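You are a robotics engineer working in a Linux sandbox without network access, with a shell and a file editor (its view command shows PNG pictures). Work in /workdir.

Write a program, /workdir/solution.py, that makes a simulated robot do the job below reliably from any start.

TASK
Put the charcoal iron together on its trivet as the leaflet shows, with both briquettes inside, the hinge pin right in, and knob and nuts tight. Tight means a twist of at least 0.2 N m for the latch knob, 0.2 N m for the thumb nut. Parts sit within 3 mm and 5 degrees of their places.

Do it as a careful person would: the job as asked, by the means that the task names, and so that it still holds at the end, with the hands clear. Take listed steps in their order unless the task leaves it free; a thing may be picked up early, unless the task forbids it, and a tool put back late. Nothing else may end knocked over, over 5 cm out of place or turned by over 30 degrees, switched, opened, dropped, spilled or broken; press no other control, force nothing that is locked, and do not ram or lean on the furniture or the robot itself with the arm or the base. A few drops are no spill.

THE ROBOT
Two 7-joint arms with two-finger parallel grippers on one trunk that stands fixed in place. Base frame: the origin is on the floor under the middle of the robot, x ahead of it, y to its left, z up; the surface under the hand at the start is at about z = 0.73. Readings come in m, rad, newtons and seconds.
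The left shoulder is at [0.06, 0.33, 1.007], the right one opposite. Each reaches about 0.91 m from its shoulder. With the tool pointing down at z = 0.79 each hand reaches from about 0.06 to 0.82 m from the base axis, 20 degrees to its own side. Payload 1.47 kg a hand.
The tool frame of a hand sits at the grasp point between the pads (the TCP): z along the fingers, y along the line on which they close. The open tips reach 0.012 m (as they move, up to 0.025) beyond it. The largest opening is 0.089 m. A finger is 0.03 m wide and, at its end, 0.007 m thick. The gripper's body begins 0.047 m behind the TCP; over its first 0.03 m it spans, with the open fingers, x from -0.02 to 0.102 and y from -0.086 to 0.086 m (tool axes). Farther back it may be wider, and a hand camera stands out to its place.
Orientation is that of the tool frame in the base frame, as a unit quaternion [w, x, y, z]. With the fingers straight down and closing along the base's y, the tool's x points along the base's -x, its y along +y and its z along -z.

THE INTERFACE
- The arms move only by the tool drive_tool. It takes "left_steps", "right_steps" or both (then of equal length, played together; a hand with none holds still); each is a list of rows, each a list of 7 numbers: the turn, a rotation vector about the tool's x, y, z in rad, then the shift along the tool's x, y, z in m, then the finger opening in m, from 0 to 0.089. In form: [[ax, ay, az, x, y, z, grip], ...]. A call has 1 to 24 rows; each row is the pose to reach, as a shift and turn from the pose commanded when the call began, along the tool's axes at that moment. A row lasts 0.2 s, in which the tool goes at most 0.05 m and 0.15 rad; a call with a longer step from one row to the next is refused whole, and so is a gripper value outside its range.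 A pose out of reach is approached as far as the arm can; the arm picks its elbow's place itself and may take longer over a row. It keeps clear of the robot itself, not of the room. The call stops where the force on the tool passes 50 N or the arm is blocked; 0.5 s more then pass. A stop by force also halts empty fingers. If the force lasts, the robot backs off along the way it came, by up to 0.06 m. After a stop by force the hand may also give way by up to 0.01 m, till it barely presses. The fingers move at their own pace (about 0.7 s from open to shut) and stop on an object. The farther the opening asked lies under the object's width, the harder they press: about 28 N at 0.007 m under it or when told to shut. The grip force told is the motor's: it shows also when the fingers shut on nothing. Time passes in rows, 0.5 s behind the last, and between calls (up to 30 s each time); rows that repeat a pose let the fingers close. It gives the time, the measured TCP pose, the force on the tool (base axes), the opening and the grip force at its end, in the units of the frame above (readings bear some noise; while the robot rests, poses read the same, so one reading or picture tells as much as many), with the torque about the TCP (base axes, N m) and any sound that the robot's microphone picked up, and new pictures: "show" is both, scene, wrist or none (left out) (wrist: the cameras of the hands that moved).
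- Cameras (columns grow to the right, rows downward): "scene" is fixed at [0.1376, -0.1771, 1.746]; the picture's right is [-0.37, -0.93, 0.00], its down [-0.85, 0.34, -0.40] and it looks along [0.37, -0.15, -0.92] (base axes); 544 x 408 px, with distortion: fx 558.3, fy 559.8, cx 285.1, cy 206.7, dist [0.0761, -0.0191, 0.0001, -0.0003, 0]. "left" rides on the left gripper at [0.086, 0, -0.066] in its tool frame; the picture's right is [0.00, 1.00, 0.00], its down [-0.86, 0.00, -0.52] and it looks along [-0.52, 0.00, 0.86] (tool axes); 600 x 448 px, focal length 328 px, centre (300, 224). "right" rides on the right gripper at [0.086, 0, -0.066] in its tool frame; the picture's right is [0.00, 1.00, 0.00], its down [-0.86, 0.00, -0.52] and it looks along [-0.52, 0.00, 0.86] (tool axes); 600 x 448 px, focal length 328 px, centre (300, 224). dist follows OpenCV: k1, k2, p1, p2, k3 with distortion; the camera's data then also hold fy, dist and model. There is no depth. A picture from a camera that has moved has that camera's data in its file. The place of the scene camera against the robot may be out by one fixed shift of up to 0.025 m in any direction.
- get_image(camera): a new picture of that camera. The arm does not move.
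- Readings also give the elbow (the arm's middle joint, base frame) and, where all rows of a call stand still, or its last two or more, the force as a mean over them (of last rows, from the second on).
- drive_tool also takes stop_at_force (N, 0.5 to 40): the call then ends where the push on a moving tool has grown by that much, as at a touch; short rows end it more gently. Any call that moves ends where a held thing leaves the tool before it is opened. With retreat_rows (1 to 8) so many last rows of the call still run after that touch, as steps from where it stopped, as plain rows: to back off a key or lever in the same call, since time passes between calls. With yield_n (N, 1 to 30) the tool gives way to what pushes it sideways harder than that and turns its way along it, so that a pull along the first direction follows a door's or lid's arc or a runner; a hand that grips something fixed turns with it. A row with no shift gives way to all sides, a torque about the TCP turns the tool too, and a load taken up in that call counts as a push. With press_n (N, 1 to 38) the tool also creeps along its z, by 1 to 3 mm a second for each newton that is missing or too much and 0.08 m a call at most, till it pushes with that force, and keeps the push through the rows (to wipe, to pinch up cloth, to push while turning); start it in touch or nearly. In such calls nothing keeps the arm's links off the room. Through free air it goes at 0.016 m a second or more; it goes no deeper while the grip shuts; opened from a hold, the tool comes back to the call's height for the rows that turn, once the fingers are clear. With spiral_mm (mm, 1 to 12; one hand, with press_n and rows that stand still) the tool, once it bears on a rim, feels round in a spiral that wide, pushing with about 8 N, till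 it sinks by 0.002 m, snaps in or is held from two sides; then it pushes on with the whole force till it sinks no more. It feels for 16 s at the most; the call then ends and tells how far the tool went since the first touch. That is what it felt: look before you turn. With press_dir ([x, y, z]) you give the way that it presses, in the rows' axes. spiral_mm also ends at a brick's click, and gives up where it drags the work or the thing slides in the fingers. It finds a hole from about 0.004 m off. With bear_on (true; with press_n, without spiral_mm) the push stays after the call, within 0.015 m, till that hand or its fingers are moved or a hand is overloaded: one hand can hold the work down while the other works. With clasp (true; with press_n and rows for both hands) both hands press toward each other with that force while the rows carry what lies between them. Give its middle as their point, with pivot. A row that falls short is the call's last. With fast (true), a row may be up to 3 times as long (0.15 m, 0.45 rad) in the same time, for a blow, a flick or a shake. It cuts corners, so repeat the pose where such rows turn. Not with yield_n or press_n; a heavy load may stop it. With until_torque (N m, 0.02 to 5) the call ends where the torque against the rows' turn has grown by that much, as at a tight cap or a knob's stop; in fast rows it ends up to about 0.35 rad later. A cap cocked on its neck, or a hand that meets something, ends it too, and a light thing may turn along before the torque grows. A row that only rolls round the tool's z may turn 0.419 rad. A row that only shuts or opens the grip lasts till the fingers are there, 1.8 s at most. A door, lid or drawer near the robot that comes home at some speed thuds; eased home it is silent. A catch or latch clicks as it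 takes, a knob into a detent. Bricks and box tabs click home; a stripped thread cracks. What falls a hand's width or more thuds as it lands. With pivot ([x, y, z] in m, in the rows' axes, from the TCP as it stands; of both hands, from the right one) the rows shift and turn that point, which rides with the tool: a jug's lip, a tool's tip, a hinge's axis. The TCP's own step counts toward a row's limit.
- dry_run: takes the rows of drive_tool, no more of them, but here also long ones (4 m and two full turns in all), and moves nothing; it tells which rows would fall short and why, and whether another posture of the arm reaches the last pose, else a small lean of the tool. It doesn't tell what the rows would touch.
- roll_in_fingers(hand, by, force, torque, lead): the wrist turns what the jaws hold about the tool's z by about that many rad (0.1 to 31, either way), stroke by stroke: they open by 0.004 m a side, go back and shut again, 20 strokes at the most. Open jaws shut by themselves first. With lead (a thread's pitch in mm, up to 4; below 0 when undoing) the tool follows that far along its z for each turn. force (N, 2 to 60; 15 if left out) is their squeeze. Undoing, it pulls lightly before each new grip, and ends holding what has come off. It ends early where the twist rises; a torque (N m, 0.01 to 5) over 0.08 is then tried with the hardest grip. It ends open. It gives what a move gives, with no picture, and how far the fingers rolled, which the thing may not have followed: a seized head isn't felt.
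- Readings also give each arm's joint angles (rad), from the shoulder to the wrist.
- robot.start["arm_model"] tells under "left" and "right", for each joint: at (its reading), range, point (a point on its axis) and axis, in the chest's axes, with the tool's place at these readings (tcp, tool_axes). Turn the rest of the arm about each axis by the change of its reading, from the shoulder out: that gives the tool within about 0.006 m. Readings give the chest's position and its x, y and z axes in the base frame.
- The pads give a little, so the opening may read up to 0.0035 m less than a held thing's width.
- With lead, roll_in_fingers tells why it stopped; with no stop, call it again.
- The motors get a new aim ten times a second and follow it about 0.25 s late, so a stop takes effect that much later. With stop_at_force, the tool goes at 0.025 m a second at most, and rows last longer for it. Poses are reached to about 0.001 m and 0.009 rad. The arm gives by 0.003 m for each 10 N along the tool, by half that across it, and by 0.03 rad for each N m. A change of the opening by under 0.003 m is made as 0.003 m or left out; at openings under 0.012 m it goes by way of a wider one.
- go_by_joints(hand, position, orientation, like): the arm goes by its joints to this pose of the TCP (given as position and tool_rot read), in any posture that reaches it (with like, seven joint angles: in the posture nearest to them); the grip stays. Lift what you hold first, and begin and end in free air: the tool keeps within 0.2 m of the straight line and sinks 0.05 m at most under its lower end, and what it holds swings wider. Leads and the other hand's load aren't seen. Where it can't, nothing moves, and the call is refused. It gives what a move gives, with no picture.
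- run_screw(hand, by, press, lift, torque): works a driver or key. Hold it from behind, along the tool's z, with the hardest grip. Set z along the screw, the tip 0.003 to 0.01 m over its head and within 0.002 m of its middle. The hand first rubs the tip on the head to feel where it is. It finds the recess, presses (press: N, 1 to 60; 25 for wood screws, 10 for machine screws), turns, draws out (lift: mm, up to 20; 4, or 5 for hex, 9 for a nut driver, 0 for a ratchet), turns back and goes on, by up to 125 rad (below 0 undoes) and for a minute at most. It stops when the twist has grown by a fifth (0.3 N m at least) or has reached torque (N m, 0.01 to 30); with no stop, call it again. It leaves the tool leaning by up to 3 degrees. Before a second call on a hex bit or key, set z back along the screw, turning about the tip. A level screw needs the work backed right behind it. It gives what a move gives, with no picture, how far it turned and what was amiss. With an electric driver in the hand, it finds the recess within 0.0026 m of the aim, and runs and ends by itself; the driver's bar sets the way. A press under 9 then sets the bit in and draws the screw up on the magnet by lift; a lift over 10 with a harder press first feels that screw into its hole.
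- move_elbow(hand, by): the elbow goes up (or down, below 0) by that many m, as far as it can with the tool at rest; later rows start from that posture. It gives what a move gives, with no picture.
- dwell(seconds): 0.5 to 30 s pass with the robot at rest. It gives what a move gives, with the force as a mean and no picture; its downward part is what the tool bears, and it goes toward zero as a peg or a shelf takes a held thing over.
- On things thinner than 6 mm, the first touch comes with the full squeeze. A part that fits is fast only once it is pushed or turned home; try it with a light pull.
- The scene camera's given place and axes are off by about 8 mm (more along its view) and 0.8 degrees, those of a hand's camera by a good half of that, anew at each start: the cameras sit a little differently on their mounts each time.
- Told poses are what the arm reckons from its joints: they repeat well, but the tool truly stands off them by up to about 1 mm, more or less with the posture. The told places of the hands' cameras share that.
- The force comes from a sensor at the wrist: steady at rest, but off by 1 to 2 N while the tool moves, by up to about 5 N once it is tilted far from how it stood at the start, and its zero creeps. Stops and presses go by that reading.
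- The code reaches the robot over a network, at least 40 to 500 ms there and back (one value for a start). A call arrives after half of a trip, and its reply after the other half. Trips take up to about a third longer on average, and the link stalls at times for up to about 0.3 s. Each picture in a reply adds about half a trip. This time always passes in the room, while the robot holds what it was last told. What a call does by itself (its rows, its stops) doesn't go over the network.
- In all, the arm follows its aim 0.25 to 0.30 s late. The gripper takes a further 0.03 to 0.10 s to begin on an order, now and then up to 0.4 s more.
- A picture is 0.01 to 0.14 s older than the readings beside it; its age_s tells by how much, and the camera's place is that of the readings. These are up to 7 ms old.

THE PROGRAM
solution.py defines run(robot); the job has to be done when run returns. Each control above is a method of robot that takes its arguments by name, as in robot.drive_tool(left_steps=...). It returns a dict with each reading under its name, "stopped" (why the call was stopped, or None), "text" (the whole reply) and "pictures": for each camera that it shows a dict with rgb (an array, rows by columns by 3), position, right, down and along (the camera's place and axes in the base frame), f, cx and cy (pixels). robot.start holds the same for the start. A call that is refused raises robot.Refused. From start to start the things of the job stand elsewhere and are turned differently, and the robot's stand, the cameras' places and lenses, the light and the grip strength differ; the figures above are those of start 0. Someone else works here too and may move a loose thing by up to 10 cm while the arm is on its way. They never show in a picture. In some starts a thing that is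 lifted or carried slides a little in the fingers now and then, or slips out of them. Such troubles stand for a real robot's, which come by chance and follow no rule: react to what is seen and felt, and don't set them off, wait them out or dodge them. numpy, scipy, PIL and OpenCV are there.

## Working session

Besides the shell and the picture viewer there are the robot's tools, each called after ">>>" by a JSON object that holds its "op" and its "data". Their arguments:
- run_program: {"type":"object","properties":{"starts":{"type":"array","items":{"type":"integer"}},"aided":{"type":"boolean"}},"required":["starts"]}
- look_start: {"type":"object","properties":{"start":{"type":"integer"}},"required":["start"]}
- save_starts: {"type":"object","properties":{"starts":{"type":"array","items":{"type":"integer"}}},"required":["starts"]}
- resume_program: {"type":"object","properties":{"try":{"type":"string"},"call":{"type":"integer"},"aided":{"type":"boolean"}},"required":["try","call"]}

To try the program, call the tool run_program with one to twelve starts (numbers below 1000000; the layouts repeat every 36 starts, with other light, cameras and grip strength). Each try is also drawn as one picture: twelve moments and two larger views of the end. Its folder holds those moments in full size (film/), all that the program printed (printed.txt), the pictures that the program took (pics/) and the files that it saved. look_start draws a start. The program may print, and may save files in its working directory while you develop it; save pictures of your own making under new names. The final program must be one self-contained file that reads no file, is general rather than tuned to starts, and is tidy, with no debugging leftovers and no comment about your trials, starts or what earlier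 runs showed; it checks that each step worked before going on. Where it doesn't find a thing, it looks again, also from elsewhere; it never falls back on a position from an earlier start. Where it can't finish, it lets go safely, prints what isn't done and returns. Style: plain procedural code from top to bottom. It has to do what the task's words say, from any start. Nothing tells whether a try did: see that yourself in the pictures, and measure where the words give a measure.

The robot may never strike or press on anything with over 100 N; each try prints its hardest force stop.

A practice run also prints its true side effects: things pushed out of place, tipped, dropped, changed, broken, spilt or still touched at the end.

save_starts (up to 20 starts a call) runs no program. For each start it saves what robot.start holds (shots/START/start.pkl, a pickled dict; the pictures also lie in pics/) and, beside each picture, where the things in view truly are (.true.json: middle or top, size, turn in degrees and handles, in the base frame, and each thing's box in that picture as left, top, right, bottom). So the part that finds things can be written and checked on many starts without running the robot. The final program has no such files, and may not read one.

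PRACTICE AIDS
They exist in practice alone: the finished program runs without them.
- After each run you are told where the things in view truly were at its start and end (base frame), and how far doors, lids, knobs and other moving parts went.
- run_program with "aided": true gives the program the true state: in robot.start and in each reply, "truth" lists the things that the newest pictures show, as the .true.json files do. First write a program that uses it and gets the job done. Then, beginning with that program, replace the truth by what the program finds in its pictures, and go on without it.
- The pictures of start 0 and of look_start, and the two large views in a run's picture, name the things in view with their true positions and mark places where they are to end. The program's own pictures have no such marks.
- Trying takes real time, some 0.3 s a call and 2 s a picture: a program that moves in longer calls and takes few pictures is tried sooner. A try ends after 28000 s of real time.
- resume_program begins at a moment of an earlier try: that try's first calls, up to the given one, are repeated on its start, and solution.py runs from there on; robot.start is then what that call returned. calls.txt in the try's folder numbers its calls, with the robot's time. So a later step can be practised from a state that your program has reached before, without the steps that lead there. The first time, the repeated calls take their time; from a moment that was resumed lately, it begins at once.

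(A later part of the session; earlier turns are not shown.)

```bash
cd /workdir && cat src/1_*.py src/2_*.py src/3_*.py
```

```text
"""Puts the charcoal iron together with the right arm and its hand camera.

Lengths are in mm and angles in degrees; a pose is a 4 x 4 matrix.
"""
import functools
import itertools

import cv2
import numpy as np
from scipy.spatial.transform import Rotation

STATE = {}
UP = np.array([0.0, 0.0, 1.0])


# ------------------------------------------------------------------ geometry

def pose_of(position=(0, 0, 0), turn=(0, 0, 0)):
    pose = np.eye(4)
    pose[:3, :3] = Rotation.from_rotvec(np.radians(turn)).as_matrix()
    pose[:3, 3] = position
    return pose


def moved(x=0.0, y=0.0, z=0.0):
    return pose_of((x, y, z))


def turned(x=0.0, y=0.0, z=0.0):
    return pose_of(turn=(x, y, z))


def inverse(pose):
    return np.linalg.inv(pose)


def apply(pose, points):
    return np.asarray(points, float) @ pose[:3, :3].T + pose[:3, 3]


def turn_of(pose):
    return np.degrees(Rotation.from_matrix(pose[:3, :3]).as_rotvec())


def length(vectors):
    return np.linalg.norm(vectors, axis=-1)


def unit(vectors):
    return vectors / (length(vectors)[..., None] + 1e-12)


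def heading(vector):
    return np.degrees(np.arctan2(vector[1], vector[0]))


def wrap(angle, period=360.0):
    return (angle + period / 2) % period - period / 2


def tilt_of(pose):
    return np.degrees(np.arccos(np.clip(pose[2, 2], -1, 1)))


# ------------------------------------------------------------------ shapes

def ring(radius, z, corners=16, x=0.0):
    angles = (np.arange(corners) + 0.5) * 2 * np.pi / corners
    return np.c_[x + radius * np.cos(angles), radius * np.sin(angles), np.full(corners, float(z))]


def lathe(profile, corners=16, x=0.0):
    return np.array([ring(radius, z, corners, x) for radius, z in profile])


def outline(stations, z):
    """A convex outline, symmetric about x, from (x, half width) pairs."""
    side = [(x, -half, z) for x, half in stations]
    return np.array(side + [(x, -y, z) for x, y, _ in side[::-1] if y], float)


def block(xs, ys, zs):
    return np.array([[(xs[0], ys[0], z), (xs[1], ys[0], z), (xs[1], ys[1], z), (xs[0], ys[1], z)] for z in zs], float)


def shape_of(lofts, spacing):
    """Edge samples and convex pieces of a thing given as stacks of rings; a lone ring is a mark on a face."""
    edges, pieces = [], []
    for rings in lofts:
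        rings = np.array(rings, float, ndmin=3)
        onward = np.roll(rings, -1, axis=1)
        axis = unit(np.cross(rings[0], onward[0]).sum(axis=0))
        sides = unit(np.cross(onward[1:] - rings[:-1], rings[1:] - onward[:-1]))
        cap = np.broadcast_to(axis, rings[:1].shape)
        faces = np.concatenate([-cap, sides, cap])
        edges.append(np.stack([rings, onward, faces[:-1], faces[1:]], axis=2).reshape(-1, 4, 3))
        edges.append(np.stack([rings[:-1], rings[1:], np.roll(sides, 1, axis=1), sides], axis=2).reshape(-1, 4, 3))
        for low, high, normals in zip(rings[:-1], rings[1:], sides):
            if (high[0] - low[0]) @ axis > 0.1:
                normals, anchors = np.vstack([normals, -axis, axis]), np.vstack([low, low[0], high[0]])
                pieces.append((np.c_[normals, -(normals * anchors).sum(axis=1)], np.vstack([low, high])))
    first, last, one, other = np.concatenate(edges).transpose(1, 0, 2)
    counts = np.round(length(last - first) / spacing + 0.3).astype(int)
    owner = np.repeat(np.arange(len(counts)), counts)
    share = np.concatenate([(np.arange(count) + 0.5) / count for count in counts if count])
    return dict(points=first[owner] + share[:, None] * (last - first)[owner], tangents=unit(last - first)[owner],
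                one=one[owner], other=other[owner], corners=[corners for _, corners in pieces],
                planes=np.vstack([planes for planes, _ in pieces]),
                starts=np.cumsum([0] + [len(planes) for planes, _ in pieces[:-1]]))


def hidden(shape, points, eye):
    """Which of the points the shape hides from the eye, all in the shape's frame."""
    normals, offsets = shape['planes'][:, :3], shape['planes'][:, 3]
    outside = points @ normals.T + offsets + 0.15
    rate = unit(eye - points) @ normals.T
    crossing = -outside / np.where(abs(rate) < 1e-9, 1e-9, rate)
    enter = np.maximum.reduceat(np.where(rate <= -1e-9, crossing, 0.0), shape['starts'], axis=1)
    leave = np.minimum.reduceat(np.where(rate > -1e-9, crossing, 1e9), shape['starts'], axis=1)
    return (np.maximum(enter, 0) < leave).any(axis=1)


def visible_edges(shape, eye):
    """Indices of the samples on outlines and creases that an eye in the shape's frame sees."""
    sight = eye - shape['points']
    one, other = (sight * shape['one']).sum(axis=1) > 0, (sight * shape['other']).sum(axis=1) > 0
    crease = (shape['one'] * shape['other']).sum(axis=1) < 0.7
    found = np.flatnonzero((one != other) | (one & crease))
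    return found[~hidden(shape, shape['points'][found], eye)]


def distance_to(shape, points):
    """Roughly how far the points lie outside the shape, in its frame."""
    outside = points @ shape['planes'][:, :3].T + shape['planes'][:, 3]
    return np.maximum.reduceat(outside, shape['starts'], axis=1).min(axis=1)


# ------------------------------------------------------------------ the parts and the hand

SOLE = [(0, 44.9), (30, 47.7), (60, 48.2), (92, 46.0), (120, 40.1), (146, 30.6), (170, 18.0), (195, 0)]
MOUTH = [(5, 40.3), (30.3, 42.7), (59.9, 43.2), (91.3, 41.0), (118.6, 35.3), (144, 26.0), (163.1, 16.0)]
GRATE = [(-74, 39.0), (-35, 41.6), (-10, 40.9), (15, 38.7), (42, 32.1), (60, 25.4), (74.4, 18.3)]
SLOTS = [(-63.7, 32.8), (-51.7, 33.8), (-39.7, 33.8), (-27.7, 33.8), (16.3, 30.8), (28.3, 27.8), (40.3, 24.8), (52.3, 20.8)]
RIM, STUD_X, STUD_TOP, HINGE_X, HINGE_Z = 72.0, 171.0, 88.5, -11.0, 75.3
ROD_XS, ROD_TOP, LID_TOP = (25.0, 125.0), 105.5, 11.0


def barrel(radius, ys, z):
    return apply(moved(HINGE_X, 0, z) @ turned(x=-90), lathe([(radius, y) for y in ys]))


def handle_section(x, scale):
    quarters = [(7.9 * a + 6.2 * np.cos(angle), 6.8 * b + 6.2 * np.sin(angle))
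                for k, (a, b) in enumerate(((1, 1), (-1, 1), (-1, -1), (1, -1))) for angle in np.radians(90 * k + np.arange(0, 91, 30))]
    return [(x, scale * y, 13 + scale * z) for y, z in quarters]


FINGER = [block((-14.6, 14.6), (0, 2.15), (-37, 0)), block((-15.7, 15.7), (2.15, 7), (-37, -1)),
          block((-7.9, 7.9), (7, 13.8), (-45, -10.3))]
PAD = [block((-16, 16), (0.6, 7.4), (-37, 0.3)), block((-8, 8), (7, 14.3), (-45, -10))]
LINK = np.vstack([block((-19, 19), (3, 44), [-78]), block((-19, 19), (3, 21), [-38])])
SHAPES = {
    'body': shape_of([[outline(SOLE, 0.5), outline(SOLE, RIM)], outline(MOUTH, RIM), lathe([(2.85, RIM), (2.85, STUD_TOP)], 12, STUD_X),
                      barrel(8.45, (13.4, 22), HINGE_Z), barrel(8.45, (-22, -13.4), HINGE_Z),
                      *[barrel(3.4, [y], HINGE_Z) for y in (-22, -13.4, 13.4, 22)]], 4),
    'grate': shape_of([[outline(GRATE, 5.4), outline(GRATE, 10.6)], block((-19, 5.7), (-2.5, 2.5), (10.6, 46.7)),
                       *[block((x - 2.6, x + 2.6), (-half, half), [10.6]) for x, half in SLOTS]], 4),
    'briquette': shape_of([lathe([(19.6, 0), (19.6, 36)], 6), ring(4.7, 0, 12), ring(4.7, 36, 12)], 2.5),
    'lid': shape_of([[outline(SOLE, 6.4), outline(SOLE, 10)], ring(3.25, 10.2, 12, STUD_X), barrel(8.4, (-12.6, 12.6), 9.1),
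                     block((59.6, 92.2), (-5.7, 5.7), (10, 29)), *[lathe([(2.8, 10), (2.8, 105)], 12, x) for x in ROD_XS]], 4),
    'pin': shape_of([apply(turned(y=90), lathe([(8.7, -17.4), (8.7, 0)], 6)),
                     apply(turned(y=90), lathe([(2.45, 0), (2.45, 41.8), (0.5, 47.3)], 12))], 1.5),
    'knob': shape_of([lathe([(13.4, 5.6), (13.4, 15)], 6), lathe([(8.9, 0), (8.9, 4)]),
                      lathe([(7.8, 16), (5.8, 20), (3.7, 22), (6.1, 25.4), (4.8, 29.3)])], 1.5),
    'pillar': shape_of([lathe([(9.5, 0), (9.5, 4.3), (6.6, 8.2), (8.2, 28), (6.6, 47.8), (9.5, 51.7), (9.5, 56)]),
                        ring(3.25, 0, 12), ring(3.25, 56, 12)], 2),
    'handle': shape_of([[handle_section(x, scale) for x, scale in ((-66.8, 0.85), (-62.4, 1), (62.4, 1), (66.8, 0.85))],
                        *[ring(3.4, z, 12, x) for x in (-50, 50) for z in (0, 26)]], 2.5),
    'nut': shape_of([lathe([(13.1, 4.4), (13.1, 12.8)], 24), lathe([(8.5, 0), (8.5, 3)], 12), ring(3.4, 0, 12), ring(3.4, 14, 12)], 1.5),
    'board': shape_of([block((-65, 65), (-75, 75), (0, 8)), block((35.8, 45.8), (-71.4, -41), (8, 13)),
                       *[lathe([(2.3, 8), (2.3, 22)], 8, 34.5) + (0, y, 0) for y in (3.5, 55)],
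                       *[ring(3.5, 8, 8, x) + (0, y, 0) for x, y in ((-57.4, 66.6), (56.6, -20.2))]], 3),
    'trivet': shape_of([[outline([(1.16 * x - 12, half + 9) for x, half in SOLE], z) for z in (-17, 4)]], 6),
    'finger': shape_of(FINGER, 2),
}
GIVEN_MOUNT = moved(86, 0, -66) @ turned(y=-31.12) @ turned(z=90)


def finger_reach(width):
    """How far the finger tips stand beyond the TCP at this opening."""
    return np.sqrt(55 ** 2 - (width / 2 - 9) ** 2) - 30


def finger_poses(width):
    return [turned(z=side) @ moved(0, width / 2, finger_reach(width)) for side in (0, 180)]


def hand_shape(width, pieces=(*PAD, LINK)):
    """What of the hand may stand in its own camera's way."""
    return shape_of([apply(pose, rings) for pose in finger_poses(width) for rings in pieces], 8)


def middle_of(name, pose):
    return apply(pose, SHAPES[name]['points'].mean(axis=0))


# ------------------------------------------------------------------ fitting shapes to pictures

def view_of(picture, tool, width):
    """A picture with its edge strengths, in units of its grain."""
    rgb, lens = picture['rgb'], np.array([[picture['f'], 0, picture['cx'] - 0.5],
                                          [0, picture.get('fy', picture['f']), picture['cy'] - 0.5], [0, 0, 1]])
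    if picture.get('dist') is not None:
        rgb = cv2.undistort(rgb, lens, np.array(picture['dist'], float))
    level = np.sqrt(rgb.astype(np.float32) + 10)
    channels = level @ np.float32([[0.33, 1.0, -0.5], [0.34, 0.0, 1.0], [0.33, -1.0, -0.5]])
    channels = np.dstack([cv2.GaussianBlur(channels[..., k], (0, 0), blur) for k, blur in enumerate((0.7, 1.1, 1.1))])
    across, down = (cv2.Scharr(channels, cv2.CV_32F, dx, 1 - dx) for dx in (1, 0))
    grain = np.maximum(np.median(np.hypot(across, down).reshape(-1, 3), axis=0), 0.6)
    grain = np.maximum(grain, 0.8 * grain[0])
    across, down = across / grain, down / grain
    tensor = np.dstack([(across ** 2).sum(axis=2), (across * down).sum(axis=2), (down ** 2).sum(axis=2)])
    return dict(rgb=rgb, lens=lens, tensor=tensor, tool=tool, width=width, hand=hand_shape(width))


def pixels_of(view, points):
    """Where points in the camera's frame show."""
    scaled = points @ view['lens'].T
    return scaled[..., :2] / np.maximum(scaled[..., 2:], 1e-3)


def in_frame(view, pixels, border=4):
    return ((pixels > border) & (pixels < np.array(view['rgb'].shape[1::-1]) - border)).all(axis=-1)


def sighted(shape, view, pose):
    """The edge samples in sight of a shape posed in the camera's frame, with their pixels and normals."""
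    found = visible_edges(shape, inverse(pose)[:3, 3])
    points = apply(pose, shape['points'][found])
    pixels = pixels_of(view, points)
    along = pixels_of(view, points + 0.1 * shape['tangents'][found] @ pose[:3, :3].T) - pixels
    keep = in_frame(view, pixels) & (points[:, 2] > 20) & (length(along) * points[:, 2] > 0.03 * view['lens'][0, 0])
    keep &= ~hidden(view['hand'], apply(STATE['mount'], points), STATE['mount'][:3, 3])
    for other, pose in view.get('blockers', ()):
        if other is not shape:
            relative = inverse(pose) @ view['tool'] @ STATE['mount']
            keep &= ~hidden(other, apply(relative, points), relative[:3, 3])
    return found[keep], pixels[keep], unit(along[keep])[:, ::-1] * (1, -1)


def edge_profiles(view, pixels, normals, steps):
    """How much like an edge of the right direction the picture is, from 0 to 1, at steps along each normal."""
    spots = (pixels[:, None] + steps[:, None] * normals[:, None]).astype(np.float32)
    xx, xy, yy = cv2.remap(view['tensor'], spots, None, cv2.INTER_CUBIC).transpose(2, 0, 1)
    across = xx * normals[:, :1] ** 2 + 2 * xy * normals[:, :1] * normals[:, 1:] + yy * normals[:, 1:] ** 2
    strength = np.sqrt(np.maximum(across - 3 * (xx + yy - across), 0))
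    return strength ** 2 / (strength ** 2 + 3 * strength + 6)


def align(pairs, placing, spread, sweeps=(1.0, 0.4), rounds=4):
    """Fit (shape, view) pairs to their pictures.

    placing(values) gives each pair's pose in its camera; spread is how far each value may be off.
    """
    spread, random = np.array(spread, float), np.random.default_rng(0)
    values = np.zeros(len(spread))
    for stage, sweep in enumerate((*sweeps, *[0] * rounds)):
        poses = placing(values * spread)
        nudged = [placing((values + 1e-3 * step) * spread) for step in np.eye(len(spread))]
        sights, slopes = [], []
        for k, (shape, view) in enumerate(pairs):
            found, pixels, normals = sighted(shape, view, poses[k])
            sights.append((view, pixels, normals))
            slopes.append(np.stack([((pixels_of(view, apply(other[k], shape['points'][found])) - pixels) * normals).sum(axis=1)
                                    for other in nudged], axis=1) / 1e-3)
        slopes = np.vstack(slopes)
        if len(slopes) < 8:
            break
        wander = sweep * np.median(length(slopes))
        span = min(round(4 + 4 * wander), 60)
        steps = np.arange(-2 * span, 2 * span + 1) / 2
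        profiles = np.vstack([edge_profiles(*sight, steps) for sight in sights if len(sight[1])]).astype(np.float32)
        if sweep:
            values = values + best_shift(profiles, slopes, values, sweep, wander, random)
            continue
        offsets, weights = nearest_edges(profiles, steps, 1.5 if stage == len(sweeps) else 1.0)
        change = np.zeros(len(spread))
        for _ in range(4):
            trust = weights / (1 + ((offsets - slopes @ change) / 0.6) ** 2) / (1 + len(slopes) / 200)
            change = np.linalg.solve(slopes.T * trust @ slopes + 0.1 * np.eye(len(spread)), slopes.T @ (trust * offsets) - 0.1 * values)
        values = values + change
    return values * spread


def best_shift(profiles, slopes, values, sweep, wander, random):
    """The change of the values that lays the most samples on edges, by ever finer random search."""
    rows = random.permutation(len(slopes))[:300]
    profiles = profiles[rows] - 0.7 * cv2.blur(profiles[rows], (25, 1))
    best, middle = np.zeros((1, len(values))), profiles.shape[1] // 2
    for share in (1.0, 0.35, 0.12):
        smooth = cv2.GaussianBlur(profiles, (0, 0), max(0.5 * share * wander, 1.0), sigmaY=0.01)
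        tries = np.vstack([best, best[random.integers(len(best), size=2500)] + share * sweep * random.normal(size=(2500, len(values)))])
        cells = np.clip(np.rint(2 * tries @ slopes[rows].T).astype(int) + middle, 0, 2 * middle)
        scores = smooth[np.arange(len(rows)), cells].mean(axis=1) - 0.002 * ((values + tries) ** 2).sum(axis=1)
        best = tries[np.argsort(-scores)[:25]]
    return best[0]


def nearest_edges(profiles, steps, tolerance):
    before, here, after = profiles[:, :-2], profiles[:, 1:-1], profiles[:, 2:]
    peaks = np.where((here >= before) & (here > after), here, 0)
    pick = np.arange(len(profiles)), (peaks * np.exp(-0.25 * (steps[1:-1] / tolerance) ** 2)).argmax(axis=1)
    bend = np.minimum(before[pick] - 2 * here[pick] + after[pick], -1e-6)
    return steps[1:-1][pick[1]] + np.clip(0.25 * (before[pick] - after[pick]) / bend, -0.25, 0.25), peaks[pick]


def in_camera(view, pose):
    return inverse(view['tool'] @ STATE['mount']) @ pose


def fit(name, pose, views, spread, about=np.eye(4), **options):
    """Refine a part's pose in the room; spread is its doubt along and round the axes of the frame about."""
    pivot = moved(*middle_of(name, pose)) @ pose_of(turn=turn_of(about))
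    cameras, rest = [in_camera(view, pivot) for view in views], inverse(pivot) @ pose
    values = align([(SHAPES[name], view) for view in views],
                   lambda values: cameras @ pose_of(values[:3], values[3:]) @ rest, spread, **options)
    return pivot @ pose_of(values[:3], values[3:]) @ rest


def support(name, pose, views):
    """How well the pictures bear out a part's edges, in their worse half plus in their worst direction."""
    total, count = np.zeros((2, len(SHAPES[name]['points'])))
    steps, worst = np.arange(-8, 9) / 2, 0.0
    for view in views:
        found, pixels, normals = sighted(SHAPES[name], view, in_camera(view, pose))
        if len(found):
            offsets, weights = nearest_edges(edge_profiles(view, pixels, normals, steps), steps, 1.0)
            borne = weights * np.exp(-offsets ** 2)
            total[found] += borne
            count[found] += 1
            shares = np.linalg.solve(normals.T @ normals + 0.1 * np.eye(2), normals.T * borne @ normals)
            worst += len(found) * np.linalg.eigvals(shares).real.min()
    if count.sum() < 20:
        return 0.0
    borne = np.sort(np.repeat(total / np.maximum(count, 1), count.astype(int)))
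    return borne[:len(borne) // 2].mean() + worst / count.sum()


def colour_suits(name, pose, views):
    """Whether brass parts look yellow against the table and the others don't, and cast ones look dark."""
    corners, seen = SHAPES[name]['corners'][0], []
    for view in views:
        points = apply(in_camera(view, pose), (corners + corners.mean(axis=0)) / 2)
        pixels = pixels_of(view, points)
        keep = in_frame(view, pixels) & ~hidden(view['hand'], apply(STATE['mount'], points), STATE['mount'][:3, 3])
        seen += [view['rgb'][row, column] for column, row in pixels[keep].astype(int)]
    if not seen:
        return False
    _, green, blue = np.log((np.array(seen) + 5.0) / (STATE['table colour'] + 5)).T
    dark = name not in ('pillar', 'briquette') or np.median(green) < -0.2
    return dark and (np.median(green - blue) > 0.55) == (name in ('knob', 'pin'))


def calibrate_mount(views, things=(), sweeps=(1, 0.4, 0.15)):
    """Find where the camera truly sits on the hand, from the fingers at several openings and things seen from several sides."""
    fingers = [(dict(view, hand=hand_shape(view['width'], [LINK]), blockers=()), pose) for view in views for pose in finger_poses(view['width'])]
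    pairs = [(SHAPES['finger'], view) for view, _ in fingers] + [(SHAPES[thing['name']], view) for thing in things for view in views]
    hands, first = inverse([view['tool'] for view in views]), STATE['mount']

    def placing(values):
        changes = [pose_of(six[:3], six[3:]) for six in values.reshape(-1, 6)]
        seen = [hands @ thing['pose'] @ change for thing, change in zip(things, changes[1:])]
        return inverse(first @ changes[0]) @ np.concatenate([[pose for _, pose in fingers], *seen])

    values = align(pairs, placing, [3, 3, 4, 0.3, 0.3, 0.3] + [2, 2, 2, 0.01, 0.01, 0.5] * len(things), sweeps, rounds=8)
    STATE['mount'] = first @ pose_of(values[:3], values[3:6])
    for thing, six in zip(things, values.reshape(-1, 6)[1:]):
        thing['pose'] = thing['pose'] @ pose_of(six[:3], six[3:])
```

```bash
cd /workdir && cat src/4_*.py src/5_*.py src/6_*.py
```

```text
# ------------------------------------------------------------------ searching the table

def level_edges(view):
    """Each pixel's edge as if it lay level: its strength times its doubled direction in the room; and where the hand isn't."""
    xx, xy, yy = view['tensor'].transpose(2, 0, 1)
    major = (xx + yy + np.hypot(xx - yy, 2 * xy)) / 2
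    strength = np.sqrt(np.maximum(major - 3 * (xx + yy - major), 0))
    angle = np.arctan2(2 * xy, xx - yy) / 2
    rows, columns = np.indices(angle.shape)
    lines = np.dstack([np.cos(angle), np.sin(angle), -columns * np.cos(angle) - rows * np.sin(angle)])
    normals = lines @ view['lens'] @ (view['tool'] @ STATE['mount'])[:2, :3].T
    doubled = 2 * np.arctan2(normals[..., 1], normals[..., 0])
    strength = strength ** 2 / (strength ** 2 + 3 * strength + 6)
    clear = np.ones(angle.shape, np.float32)
    for corners in view['hand']['corners']:
        pixels = pixels_of(view, apply(inverse(STATE['mount']), corners))
        cv2.fillConvexPoly(clear, cv2.convexHull(np.clip(pixels, -5000, 5000).astype(np.int32)), 0)
    clear = cv2.erode(clear, np.ones((9, 9), np.uint8))
    return np.dstack([strength * np.cos(doubled) * clear, strength * np.sin(doubled) * clear, clear]).astype(np.float32)


def edge_volume(views, edges, low, high, cell):
    """A grid over the table whose levels hold the edges on which the views agree."""
    cameras = [view['lens'] @ inverse(view['tool'] @ STATE['mount'])[:3] for view in views]
    edges = [cv2.GaussianBlur(image, (0, 0), 0.5 * cell) for image in edges]
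    return dict(cameras=cameras, edges=edges, low=np.array(low, float), cell=cell, levels={},
                size=tuple(int(n) for n in (np.array(high) - low) / cell))


def volume_level(volume, z):
    if z not in volume['levels']:
        plane = np.array([[volume['cell'], 0, volume['low'][0]], [0, volume['cell'], volume['low'][1]], [0, 0, z], [0, 0, 1]])
        total = sum(cv2.warpPerspective(edges, camera @ plane, volume['size'], flags=cv2.INTER_LINEAR | cv2.WARP_INVERSE_MAP)
                    for camera, edges in zip(volume['cameras'], volume['edges']))
        volume['levels'][z] = [np.pad(total[..., k] / (total[..., 2] + 0.5), 100) for k in (0, 1)]
    return volume['levels'][z]


def template_of(shape, pose):
    """The nearly level edges that show from above, with their doubled directions, weighted by how often they show."""
    weights = np.zeros(len(shape['points']))
    for eye in apply(inverse(pose) @ moved(*pose[:3, 3]), np.vstack([ring(130, 300, 6), [0, 0, 300]])):
        weights[visible_edges(shape, eye)] += 1
    tangents = shape['tangents'] @ pose[:3, :3].T
    keep = np.random.default_rng(0).permutation(np.flatnonzero((weights > 1) & (abs(tangents[:, 2]) < 0.75)))[:110]
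    return apply(pose, shape['points'][keep]), 2 * heading(tangents[keep].T) + 180, weights[keep] / weights[keep].sum()


def likely_poses(volume, name, rests, count, taken):
    """The poses outside the taken outlines where the volume looks most like the part; a rest is a pose and the turns to try."""
    width, height = volume['size']
    best, which, tried = np.zeros((height, width), np.float32), np.zeros((height, width), int), []
    for rest, turns in rests:
        points, doubled, weights = template_of(SHAPES[name], rest)
        for turn in turns:
            score = np.zeros_like(best)
            cells = np.rint(apply(turned(z=turn), points)[:, :2] / volume['cell']).astype(int) + 100
            for (i, j), z, angle, weight in zip(cells, 4 * np.rint(points[:, 2] / 4), np.radians(doubled + 2 * turn), weights):
                for part, share in zip(volume_level(volume, z), (np.cos(angle), np.sin(angle))):
                    cv2.scaleAdd(part[j:j + height, i:i + width], weight * share, score, score)
            which[score > best] = len(tried)
            best = np.maximum(best, score)
            tried.append(turned(z=turn) @ rest)
    for spots in taken:
        cv2.fillConvexPoly(best, cv2.convexHull(np.int32((spots - volume['low']) / volume['cell'])), 0)
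    found = []
    for _ in range(count):
        j, i = np.unravel_index(best.argmax(), best.shape)
        found.append(moved(*(volume['low'] + volume['cell'] * np.array([i, j]))) @ tried[which[j, i]])
        cv2.circle(best, (int(i), int(j)), int(12 / volume['cell']), 0, -1)
    return found


# ------------------------------------------------------------------ moving the arm

class Setback(Exception):
    """A step went wrong in a way that a fresh try may mend."""


def call(name, **arguments):
    try:
        STATE['reply'] = getattr(STATE['robot'], name)(**arguments)
    except STATE['robot'].Refused as refusal:
        raise Setback(str(refusal))
    return STATE['reply']


def tool_pose(hand='right'):
    w, x, y, z = STATE['reply'][hand + '_tool_rot']
    return pose_of(1000 * np.array(STATE['reply'][hand + '_position']), Rotation.from_quat([x, y, z, w]).as_rotvec(degrees=True))


def force():
    return np.array(STATE['reply']['right_contact_force'], float)


def twist():
    return STATE['reply']['right_ft_torque'][2]


def opening():
    return 1000 * STATE['reply']['right_grip_width']


def pointing_down(position, yaw, lean=0.0):
    """A tool pose with the camera on the side opposite to yaw; lean swings the fingers toward yaw."""
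    return moved(*position) @ turned(z=yaw) @ turned(y=180 - lean)


def yaw_of(tool):
    return heading(tool[:3, 1]) - 90


def between(start, goal, share):
    pose = pose_of(turn=share * turn_of(goal @ inverse(start))) @ start
    pose[:3, 3] = start[:3, 3] + share * (goal[:3, 3] - start[:3, 3])
    return pose


def row_of(change, width):
    return [float(value) for value in (*np.radians(turn_of(change)), *change[:3, 3] / 1000, np.clip(width, 0, 89) / 1000)]


def track(aim):
    """Keep the estimate of the commanded pose, from which all rows count, in step with the readings."""
    error = inverse(aim) @ tool_pose()
    lost = STATE['reply']['stopped'] or length(error[:3, 3]) > 1.5 or length(turn_of(error)) > 0.9
    STATE['aim'] = between(aim, tool_pose(), 1.0 if lost else 0.25)


def drive(poses, widths=None, **options):
    """Go through the poses, one row each; tells whether a stop that was asked for ended the move."""
    rows = list(zip(poses, widths or [STATE['width']] * len(poses)))
    for first in range(0, len(rows), 20):
        part = rows[first:first + 20]
        reply = call('drive_tool', right_steps=[row_of(inverse(STATE['aim']) @ pose, width) for pose, width in part], **options)
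        STATE['width'] = part[-1][1]
        track(part[-1][0])
        if STATE['held'] and opening() < 0.5 * GRIPS[STATE['held']['name']]['width']:
            STATE['held'].update(lost=True, pose=tool_pose() @ STATE['hold'])
            STATE['held'] = None
            raise Setback('it slipped out of the fingers')
        if reply['stopped']:
            if 'stop_at_force' in options or 'until_torque' in options:
                return True
            raise Setback(reply['stopped'])
    return False


def move(goal, step=40.0, rest=1, **options):
    start = STATE['aim']
    count = int(max(length(goal[:3, 3] - start[:3, 3]) / step, length(turn_of(goal @ inverse(start))) / 7.5)) + 1
    return drive([between(start, goal, k / count) for k in range(1, count + 1)] + [goal] * rest, **options)


def shift(by, **options):
    return move(moved(*by) @ STATE['aim'], **options)


def feel(goal, limit, step=5.0):
    """Go toward the pose till something pushes back twice at one spot; returns how far short of it the tool is."""
    short = np.inf
    while move(goal, step=step, stop_at_force=limit):
        before, short = short, length(goal[:3, 3] - tool_pose()[:3, 3])
        if before - short < 0.8:
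            return short
    return 0.0


def set_grip(width):
    drive([STATE['aim']] * 3, [width] * 3)
    return opening()


def rolls(pose, angle, step=21.0):
    count = int(np.ceil(abs(angle) / step))
    return [pose @ turned(z=angle * k / count) for k in range(1, count + 1)]


def stretch(tool):
    """How much of the arm's length from shoulder to wrist a tool pose leaves unused."""
    model = STATE['model']
    points = 1000 * np.array(model['point'])
    wrist = (points[5] - 1000 * np.array(model['tcp'])) @ np.array(model['tool_axes']).T
    shoulder = apply(inverse(tool), STATE['shoulder'])
    span = np.hypot(length(shoulder[:2]) - length(wrist[:2]), shoulder[2] - wrist[2])
    return length(points[3] - points[1]) + length(points[5] - points[3]) - span


def wrist_roll(tool):
    """Degrees by which the last joint stands off the middle of its range."""
    return wrap(yaw_of(tool) - heading(apply(tool, (0, 0, -247)) - STATE['shoulder']) - 180)


def take_view():
    """A picture of the hand camera with the arm at rest."""
    drive([STATE['aim']], show='wrist')
    view = view_of(STATE['reply']['pictures']['right'], tool_pose(), opening())
    view['blockers'] = [(SHAPES[STATE['held']['name']], tool_pose() @ STATE['hold'])] if STATE['held'] else []
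    return view


def begin(robot):
    model = robot.start['arm_model']['right']
    STATE.update(robot=robot, reply=robot.start, model=model, mount=GIVEN_MOUNT, width=89.0, held=None, things=[],
                 table=730.0, side=-np.inf, clarity=0.8,
                 shoulder=1000 * (np.array(robot.start['chest position']) + model['point'][0]))
    STATE['aim'] = tool_pose()


# ------------------------------------------------------------------ finding the parts

# For each kind: how many there are, the turn after which it looks the same, and the tilts in which it may also lie.
KINDS = {
    'body': (1, 360, []),
    'board': (1, 360, []),
    'lid': (1, 360, []),
    'grate': (1, 360, []),
    'handle': (1, 180, [(90, 0, 0)]),
    'briquette': (2, 60, [(0, 90, 0)]),
    'pillar': (2, 1, [(0, 90, 0)]),
    'knob': (1, 60, [(0, 25, 0), (0, 90, 0)]),
    'pin': (1, 360, [(0, -90, 0)]),
    'nut': (2, 1, [(0, 25, 0), (0, 50, 0), (0, 90, 0)]),
}
WORKSPACE = (180, -760), (880, 200)
TRIVET_TOP, BOARD_TOP, FOUND = 17.0, 8.0, 0.5


def thing_named(name):
    return next(thing for thing in STATE['things'] if thing['name'] == name)


def radius_of(name):
    return length(SHAPES[name]['points'] - middle_of(name, np.eye(4))).max()


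def floors_for(name):
    return [STATE['table'] + rise for rise in ([TRIVET_TOP] if name == 'body' else [0] if radius_of(name) > 75 else [0, BOARD_TOP])]


def resting(name, tilt, floor):
    """The pose of a part that lies so tilted on a floor, with its middle over the origin."""
    points = apply(turned(*tilt), SHAPES[name]['points'])
    return moved(*-points.mean(axis=0)[:2], floor - min(points[:, 2].min(), 0)) @ turned(*tilt)


def refined(name, pose, views, doubt=1.5):
    """Fit a part freely and as standing level on a floor; the level fit holds unless the free one is clearly better."""
    views = [view for view in views if in_frame(view, pixels_of(view, middle_of(name, in_camera(view, pose))), -30)]
    if not views:
        return pose, 0.0
    sway = min(120 / radius_of(name), 6)
    pose = fit(name, pose, views, (doubt, doubt, 2, sway, sway, 1.5 * doubt + sway))
    score = support(name, pose, views)
    middle = middle_of(name, pose)
    level = min((moved(*middle[:2]) @ turned(z=heading(pose[:3, 0])) @ resting(name, (0, 0, 0), floor) for floor in floors_for(name)),
                key=lambda level: abs(middle_of(name, level)[2] - middle[2]))
    if tilt_of(pose) < 3 * sway and abs(middle_of(name, level)[2] - middle[2]) < 4:
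        level = fit(name, level, views, (0.7, 0.7, 0.2, 0.01, 0.01, 0.5 * sway), sweeps=(0.7,))
        if support(name, level, views) > 0.85 * score:
            pose = level
    return pose, score * (1.0 if colour_suits(name, pose, views) else 0.5)


def candidates(name, views, volumes, tilt, floors, taken=()):
    count, period, _ = KINDS[name]
    volume = volumes[int(radius_of(name) > 50)]
    step = np.degrees(2 * volume['cell'] / radius_of(name))
    rests = [(resting(name, tilt, floor), np.arange(0, 360 if any(tilt) else period, step)) for floor in floors]
    fits = [refined(name, pose, views) for pose in likely_poses(volume, name, rests, count + 4, taken)]
    return [dict(name=name, pose=pose, score=score) for pose, score in fits]


def points_of(thing):
    return apply(thing['pose'], SHAPES[thing['name']]['points'])


def overlap(one, other):
    """Whether much of one thing would lie inside the other."""
    points = apply(inverse(other['pose']), points_of(one))
    return (distance_to(SHAPES[other['name']], (2 * points + points.mean(axis=0)) / 3) < 0).mean() > 0.2


def known():
    return [thing for thing in STATE['things'] if not thing.get('lost') and thing is not STATE['held']]


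def lacking(name):
    return KINDS[name][0] - sum(thing['name'] == name and not thing.get('lost') for thing in STATE['things'])


def block_views(views):
    """Let the large things hide from the views what lies behind them."""
    large = [(SHAPES[thing['name']], thing['pose']) for thing in known() if thing['name'] in ('body', 'lid')]
    return [dict(view, blockers=view['blockers'] + large) for view in views]


def adopt(found, least):
    """Add the best of the things found to those known, as far as they are lacking and there is room for them."""
    for thing in sorted(found, key=lambda thing: -thing['score']):
        if lacking(thing['name']) and thing['score'] > least * STATE['clarity'] and not any(overlap(thing, other) for other in known()):
            lost = [other for other in STATE['things'] if other.get('lost') and other['name'] == thing['name']]
            if lost:
                lost[0].update(thing, lost=False)
            else:
                STATE['things'].append(thing)


def find_lacking(views, volumes):
    """Search for the large things, then the small ones as they usually stand, then the rest in any way that they may lie."""
    for names, odd in ((list(KINDS)[:5], False), (KINDS, False), (KINDS, True)):
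        taken = [points_of(thing)[:, :2] for thing in known() if thing['name'] not in ('board', 'trivet')]
        found = [thing for name in names if lacking(name) for tilt in [(0, 0, 0)] + KINDS[name][2] * odd
                 for thing in candidates(name, block_views(views), volumes, tilt, floors_for(name), taken)]
        adopt(found, FOUND if odd else FOUND + 0.1)


def volumes_for(views, low, high):
    edges = [level_edges(view) for view in views]
    return [edge_volume(views, edges, low, high, cell) for cell in (1.5, 3.0)]


def table_side(volume, beyond):
    """The y of the table's right edge: the first long line along x past the things on it."""
    lines = -volume_level(volume, STATE['table'])[0][100:-100, 100:-100].mean(axis=1)
    ys = volume['low'][1] + volume['cell'] * np.arange(len(lines))
    peaks = (lines > np.roll(lines, 1)) & (lines >= np.roll(lines, -1)) & (lines > 0.6 * lines[ys < beyond].max()) & (ys < beyond)
    return ys[peaks].max()


def find_body(views):
    STATE['table colour'] = np.median(np.vstack([view['rgb'][:280:4, ::4].reshape(-1, 3) for view in views]), axis=0)
    floors = STATE['table'] + TRIVET_TOP + np.arange(-16, 17, 8)
    adopt(candidates('body', views, volumes_for(views, *WORKSPACE), (0, 0, 0), floors), FOUND)


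def take_stock(views):
    """Learn the table and what lies on it round the iron's body."""
    body = thing_named('body')
    STATE.update(table=body['pose'][2, 3] - TRIVET_TOP, clarity=min(body['score'], 1.0))
    STATE['things'].append(dict(name='trivet', pose=body['pose']))
    volumes = volumes_for(views, *WORKSPACE)
    find_lacking(views, volumes)
    STATE['area'] = cv2.convexHull(np.float32(np.vstack([points_of(thing) for thing in known()])[:, :2]))
    STATE['side'] = table_side(volumes[0], min(points_of(thing)[:, 1].mean() for thing in known()) - 8)
```

```bash
cd /workdir && cat src/7_*.py src/8_*.py
```

```text
# ------------------------------------------------------------------ getting about

WRIST, WRIST_ROOM, OVERHANG = (0, 0, -247), 66.0, 14.0


@functools.cache
def hand_hull(shut, wide):
    """The room that the hand takes while its fingers close from one opening to another."""
    tip, inner, outer = finger_reach(shut), shut / 2, wide / 2
    finger = [block((-16, 16), (inner, outer + 7), (tip - 37, tip)), block((-8, 8), (inner, outer + 14), (tip - 45, tip - 10)),
              np.vstack([block((-19, 19), (inner, outer + out), [tip - back]) for back, out in ((85, 42), (58, 34), (32, 16))])]
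    stalk = np.vstack([block((25, 50), (-9, 9), [-150]), block((74, 98), (-9, 9), [-76])])
    return shape_of([apply(turned(z=side), piece) for side in (0, 180) for piece in finger]
                    + [block((-20, 20), (-55, 55), (-77, -47)), block((-38, 38), (-55, 55), (-150, -77)),
                       lathe([(48, -290), (48, -150)], 8), block((70, 102), (-16, 16), (-82, -50)), stalk], 7)


def wall_gap(tool, hull):
    """How far the hand and the forearm keep from the wall that stands beside the table."""
    return min(apply(tool, hull['points'])[:, 1].min() + OVERHANG, apply(tool, WRIST)[1] - WRIST_ROOM) - STATE['side']


def crowding(pose, shape, ignored=()):
    """A cost for how near a shape comes to the things known; endless where it would touch one."""
    gaps = []
    for thing in known():
        if all(thing is not other for other in ignored) and length(middle_of(thing['name'], thing['pose']) - pose[:3, 3]) < 330:
            other, relative = SHAPES[thing['name']], inverse(thing['pose']) @ pose
            gaps += [distance_to(other, apply(relative, shape['points'])).min(),
                     distance_to(shape, apply(inverse(relative), other['points'])).min()]
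    return np.inf if min(gaps, default=1) < 1 else (np.maximum(7 - np.array(gaps), 0) ** 2).sum() / 20


def strain(tool, hull):
    """A cost for an awkward tool pose, endless where it can't be taken; the camera should stay over ground that is known."""
    slack, roll, tilt = stretch(tool), abs(wrist_roll(tool)), 180 - tilt_of(tool)
    if slack < 4 or roll > 158 or tilt > 63 or wall_gap(tool, hull) < 0 or apply(tool, hull['points'])[:, 2].min() < STATE['table'] + 1:
        return np.inf
    astray = -cv2.pointPolygonTest(STATE['area'], tuple(apply(tool, (102, 0, -66))[:2]), True)
    return max(25 - slack, 0) / 8 + (roll / 130) ** 4 + 0.02 * tilt + 0.015 * max(astray, 0)


def cheapest(options, further):
    """Of (cost, option) pairs, the option that is cheapest once its further cost is added; None if none will do."""
    least, best = np.inf, None
    for cost, option in sorted(options, key=lambda pair: pair[0]):
        if cost >= least:
            break
        cost += further(option)
        if cost < least:
            least, best = cost, option
    return best


def within_bounds(tool):
    """The pose, drawn in as far as the arm's reach and the wall demand."""
    inward = unit((STATE['shoulder'] - tool[:3, 3]) * (1, 1, 0))
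    for _ in range(200):
        if stretch(tool) >= 4:
            break
        tool = moved(*inward) @ tool
    return moved(y=max(-wall_gap(tool, hand_hull(0, round(opening()))), 0)) @ tool


def glide(goal, step=45.0):
    """A straight move on which the wrist rolls the way that its range allows."""
    start = STATE['aim']
    swing = wrap(heading(apply(goal, WRIST) - STATE['shoulder']) - heading(apply(start, WRIST) - STATE['shoulder']))
    swing += wrist_roll(goal) - wrist_roll(start)
    unswung = moved(*goal[:3, 3]) @ turned(z=-swing) @ pose_of(turn=turn_of(goal))
    angle = abs(swing) + length(turn_of(unswung @ inverse(start)))
    count = int(max(length(goal[:3, 3] - start[:3, 3]) / (0.9 * step), angle / 8)) + 1
    poses = [between(start, unswung, k / count) for k in (*range(1, count + 1), count)]
    for k, pose in enumerate(poses):
        pose[:3, :3] = turned(z=swing * min(k + 1, count) / count)[:3, :3] @ pose[:3, :3]
    drive([within_bounds(pose) for pose in poses])


def aloft(tool):
    """The pose, raised till the fingers and what they hold pass over everything on the table."""
    top = max([points_of(thing)[:, 2].max() for thing in known()] + [STATE['table'] + 110])
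    low = apply(tool, hand_hull(0, 89)['points'])[:, 2].min()
    if STATE['held']:
        low = min(low, apply(tool @ STATE['hold'], SHAPES[STATE['held']['name']]['points'])[:, 2].min() - 5)
    return moved(z=max(top + 15 - low, 0)) @ tool


def travel(goal):
    """Up, across and down to the pose."""
    if aloft(STATE['aim'])[2, 3] > STATE['aim'][2, 3] + 1:
        glide(aloft(STATE['aim']))
    glide(aloft(goal))
    if aloft(goal)[2, 3] > goal[2, 3] + 1:
        glide(goal, 30)


def park_left_arm():
    change = inverse(tool_pose('left')) @ moved(350, 350, 1100) @ pose_of(turn=turn_of(tool_pose('left')))
    call('drive_tool', left_steps=[row_of(between(np.eye(4), change, k / 16), 89) for k in range(1, 17)])


def scan(xs, ys):
    """Pictures straight down from over a grid of places, at changing finger openings."""
    views = []
    for row, y in enumerate(ys):
        for x in xs[::(-1) ** row]:
            goal = pointing_down((x, y, STATE['table'] + 240), 180, -31)
            if not views:
                travel(goal)
            STATE['width'] = (89, 60, 30)[len(views) % 3]
            glide(goal)
            views.append(take_view())
    return views


def survey():
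    """Calibrate the camera and find the iron's body and the parts round it."""
    park_left_arm()
    views = scan((320, 460, 600), (-460, -290, -120, 50))
    calibrate_mount(views)
    find_body(views)
    if lacking('body'):
        views += scan((390, 530), (-30, -200, -380))
        find_body(views)
    if lacking('body'):
        raise Setback("the iron's body isn't to be seen")
    STATE['width'], near = 40, []
    for yaw in (270, 180, 90):
        travel(pointing_down(apply(thing_named('body')['pose'], (88, 0, 183)), yaw))
        near.append(take_view())
    calibrate_mount(views + near, known(), sweeps=())
    take_stock(views)


def search(name):
    """Look for a lacking part round where it was last, then over the whole table from two other grids."""
    x, y, _ = middle_of('body', thing_named('body')['pose'])
    grids = [(x + np.array([-150, -20, 110]) + dx, y + np.array([-220, -70, 80, 230]) + dy) for dx, dy in ((0, 0), (-45, 70))]
    for thing in STATE['things']:
        if thing.get('lost') and thing['name'] == name:
            grids.insert(0, (thing['pose'][0, 3] + np.array([-100, 10]), thing['pose'][1, 3] + np.array([-80, 0, 80])))
    views = []
    for xs, ys in grids:
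        views += scan(np.clip(xs, 320, x + 130), np.maximum(ys, STATE['side'] + 110))
        find_lacking(views, volumes_for(views, *WORKSPACE))
        if loose(name):
            return
    raise Setback("it isn't to be seen")


def loose(name):
    return [thing for thing in known() if thing['name'] == name and not thing.get('placed')]


# ------------------------------------------------------------------ taking parts up and setting them down

# at: the spot between the pads; depth: how far the tips go past it; turns: of the tool about the part's axis;
# leans: the range in which the part can go straight into its place; rolls: tilts that the closing pads undo.
GRIPS = {
    'grate': dict(at=(-6.6, 0, 36), depth=10, width=5, wide=24, turns=(0, 180), leans=(-26, 10), rolls=(7, 14)),
    'briquette': dict(at=(0, 0, 28), depth=7, width=34, wide=50, turns=range(30, 360, 60), leans=(-5, 5), rolls=()),
    'lid': dict(at=(75.9, 0, 21), depth=7, width=11, wide=30, turns=(180,), leans=(-17, 9), rolls=(6, 12)),
    'pin': dict(at=(-21, 0, 0), depth=5.5, width=17, wide=34, turns=(180, 0), leans=(-5, 5), rolls=(15,)),
    'knob': dict(at=(0, 0, 10), depth=7, width=24, wide=40, turns=range(30, 360, 60), leans=(-3.5, 3.5), rolls=()),
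    'pillar': dict(at=(0, 0, 46), depth=10, width=17, wide=34, turns=range(0, 360, 15), leans=(-26, 26), rolls=()),
    'handle': dict(at=(0, 0, 13), depth=6, width=28, wide=42, turns=(0, 180), leans=(-17, 17), rolls=(9, 18, 27)),
    'nut': dict(at=(0, 0, 9), depth=6, width=26, wide=40, turns=range(0, 360, 15), leans=(-3.5, 3.5), rolls=()),
}
LEANS = (0, -8, 8, -16, 16, -25, 25, -35, 35, -47, 47, -60, 60)


def grip_pose(name, turn, lean, roll, depth):
    grip = GRIPS[name]
    return pointing_down(grip['at'], turn, lean) @ turned(x=roll) @ moved(z=depth - finger_reach(grip['width']))


def ready_to_place(name, hold):
    """Whether a part that lies so in the fingers can go into its place without a new grip."""
    low, high = GRIPS[name]['leans']
    lean = -np.degrees(np.arctan2(hold[0, 2], -hold[2, 2]))
    return low <= lean <= high and abs(hold[1, 2]) < 0.1 and (name != 'pin' or hold[0, 0] > 0)


def spun_like(name, pose, model):
    """Of the poses in which the part looks the same, the one nearest to the model pose."""
    period = KINDS[name][1]
    return pose @ turned(z=period * round(heading((inverse(pose) @ model)[:3, 0]) / period))


def plan_grip(thing):
    """The best grip: the tool's pose in the part's frame, and the part's pose in the tool's once it is held."""
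    name, grip = thing['name'], GRIPS[thing['name']]
    hull, options = hand_hull(grip['width'], grip['wide']), []
    flips = [np.eye(4)] + [moved(z=2 * middle_of(name, np.eye(4))[2]) @ turned(x=180)] * (name in ('pillar', 'briquette', 'handle'))
    rolls = [0] + [side * roll for roll in grip['rolls'] for side in (1, -1)]
    for flip, turn, lean, roll, less in itertools.product(flips, grip['turns'], LEANS, rolls, (0, 2, 4, 7, 10)):
        tool = thing['pose'] @ flip @ grip_pose(name, turn, lean, roll, grip['depth'] - less)
        if tool[2, 2] < -0.45 and grip['depth'] - less + 16 * np.sin(np.radians(abs(lean))) > 1.5:
            hold = inverse(grip_pose(name, turn, lean, 0, grip['depth'] - less))
            tried = sum(length(turn_of(tool @ inverse(other))) < 25 for other in thing.get('tried', ()))
            cost = 0.06 * abs(lean) + 0.2 * abs(roll) + 0.4 * less + 5 * (not ready_to_place(name, hold)) + 4 * tried
            options.append((cost, (tool, hold)))

    def further(option):
        cost = strain(option[0], hull)
        for back in (0, 40, 90):
            cost += crowding(option[0] @ moved(z=-back), hull, [thing]) if cost < np.inf else 0
        return cost

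    best = cheapest(options, further)
    if best is None:
        raise Setback('there is no way to grip it')
    return inverse(thing['pose']) @ best[0], best[1]


def sight(thing, views):
    """Fit a loose part afresh; it counts as lost if the newest picture doesn't show it there."""
    name, views = thing['name'], block_views(views)
    pose, _ = refined(name, thing['pose'], views, 2.5)
    if support(name, pose, views[-1:]) < 0.35 * STATE['clarity'] or not colour_suits(name, pose, views[-1:]):
        thing['lost'] = True
        raise Setback("it isn't where it was")
    thing['pose'] = spun_like(name, pose, thing['pose'])


def pick_up(thing):
    grip, views = GRIPS[thing['name']], []
    STATE['width'] = grip['wide']
    for _ in range(3):
        in_part, hold = plan_grip(thing)
        planned = thing['pose'] @ in_part
        travel(aloft(planned @ moved(z=-90)) @ moved(y=50 * np.sign(planned[1, 1] + 1e-6)))
        views.append(take_view())
        sight(thing, views)
        travel(thing['pose'] @ in_part @ moved(z=-90))
        views.append(take_view())
        sight(thing, views)
        change = inverse(planned) @ thing['pose'] @ in_part
        if length(change[:3, 3]) < 4 and length(turn_of(change)) < 5:
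            break
    thing.setdefault('tried', []).append(planned)
    short = feel(within_bounds(thing['pose'] @ in_part @ moved(z=-40)), 4)
    if not short:
        views.append(take_view())
        sight(thing, views)
        move(within_bounds(thing['pose'] @ in_part @ moved(z=-32)))
        short = feel(thing['pose'] @ in_part, 3, 3)
    if short > 3:
        back_off(45)
        raise Setback('the hand met something')
    if short:
        back_off(1)
    error = (inverse(tool_pose()) @ thing['pose'] @ in_part)[:3, 3]
    if abs(set_grip(0) - grip['width']) > 4:
        let_go(grip['wide'], 45)
        raise Setback("the fingers didn't close on it")
    STATE.update(held=thing, hold=moved(error[0], 0, error[2]) @ hold)
    thing['tried'] = []
    move(within_bounds(moved(z=25) @ STATE['aim']), step=10)


def back_off(distance):
    move(within_bounds(STATE['aim'] @ moved(z=-distance)), step=15)


def let_go(width, distance):
    if STATE['held']:
        STATE['held']['pose'] = tool_pose() @ STATE['hold']
    STATE['held'] = None
    set_grip(width)
    back_off(distance)


def measure_hold(views):
    """See how the held part lies in the fingers; it is taken to have slid only if the pictures clearly say so."""
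    name, views = STATE['held']['name'], [dict(view, tool=np.eye(4), blockers=()) for view in views]
    firm = fit(name, STATE['hold'], views, (0.6, 0.15, 0.15, 0.05, 0.25, 0.15))
    slid = max((fit(name, STATE['hold'], views, (2 * k, 0.2, 2 * k, 0.1, 4 * k, 0.3)) for k in (1, 2.5)),
               key=lambda hold: support(name, hold, views))
    STATE['hold'] = slid if support(name, slid, views) > 1.12 * support(name, firm, views) + 0.03 else firm


def set_down():
    """Stand the held part upright on a free spot of the table."""
    name = STATE['held']['name']
    hull, area = hand_hull(GRIPS[name]['width'], GRIPS[name]['wide']), STATE['area'][:, 0]
    others, options = np.vstack([points_of(thing)[:, :2] for thing in known()]), []
    for x, y in itertools.product(*(np.arange(low, high, 25) for low, high in zip(area.min(axis=0), area.max(axis=0)))):
        room = length(others - (x, y)).min() - radius_of(name) * (0.6 if name in ('lid', 'grate') else 1)
        inside = cv2.pointPolygonTest(STATE['area'], (x, y), True)
        if room > 12 and inside > 10 and all(distance_to(SHAPES[thing['name']], apply(inverse(thing['pose']), [(x, y, STATE['table'] + 4)])) > 0 for thing in known()):
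            cost = 0.05 * max(60 - room, 0) + 0.05 * max(50 - inside, 0) + 0.002 * length(STATE['aim'][:2, 3] - (x, y))
            options += [(cost, moved(x, y) @ turned(z=turn) @ resting(name, (0, 0, 0), STATE['table'])) for turn in range(0, 360, 30)]

    def further(pose):
        tool = moved(z=3) @ pose @ inverse(STATE['hold'])
        cost = strain(tool, hull) + max(80 - stretch(tool), 0) / 20 + max(50 - wall_gap(tool, hull), 0) / 10
        return cost + crowding(tool, hull) + crowding(tool @ moved(z=-45), hull) + crowding(pose, SHAPES[name]) if cost < np.inf else cost

    pose = cheapest(options, further)
    if pose is None:
        raise Setback('there is no room to set it down')
    travel(moved(z=20) @ pose @ inverse(STATE['hold']))
    feel(moved(z=-6) @ pose @ inverse(STATE['hold']), 2, 1)
    STATE['hold'] = inverse(tool_pose()) @ pose
    let_go(GRIPS[name]['wide'], 45)


def fetch(name):
    """Get a part of this kind into the fingers, lying so that it can go into its place."""
    for _ in range(4):
        if not STATE['held']:
            if not loose(name):
                search(name)
            pick_up(min(loose(name), key=lambda thing: len(thing.get('tried', ()))))
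        measure_hold([take_view()])
        if ready_to_place(name, STATE['hold']):
            return
        set_down()
    raise Setback("it won't lie straight in the fingers")
```

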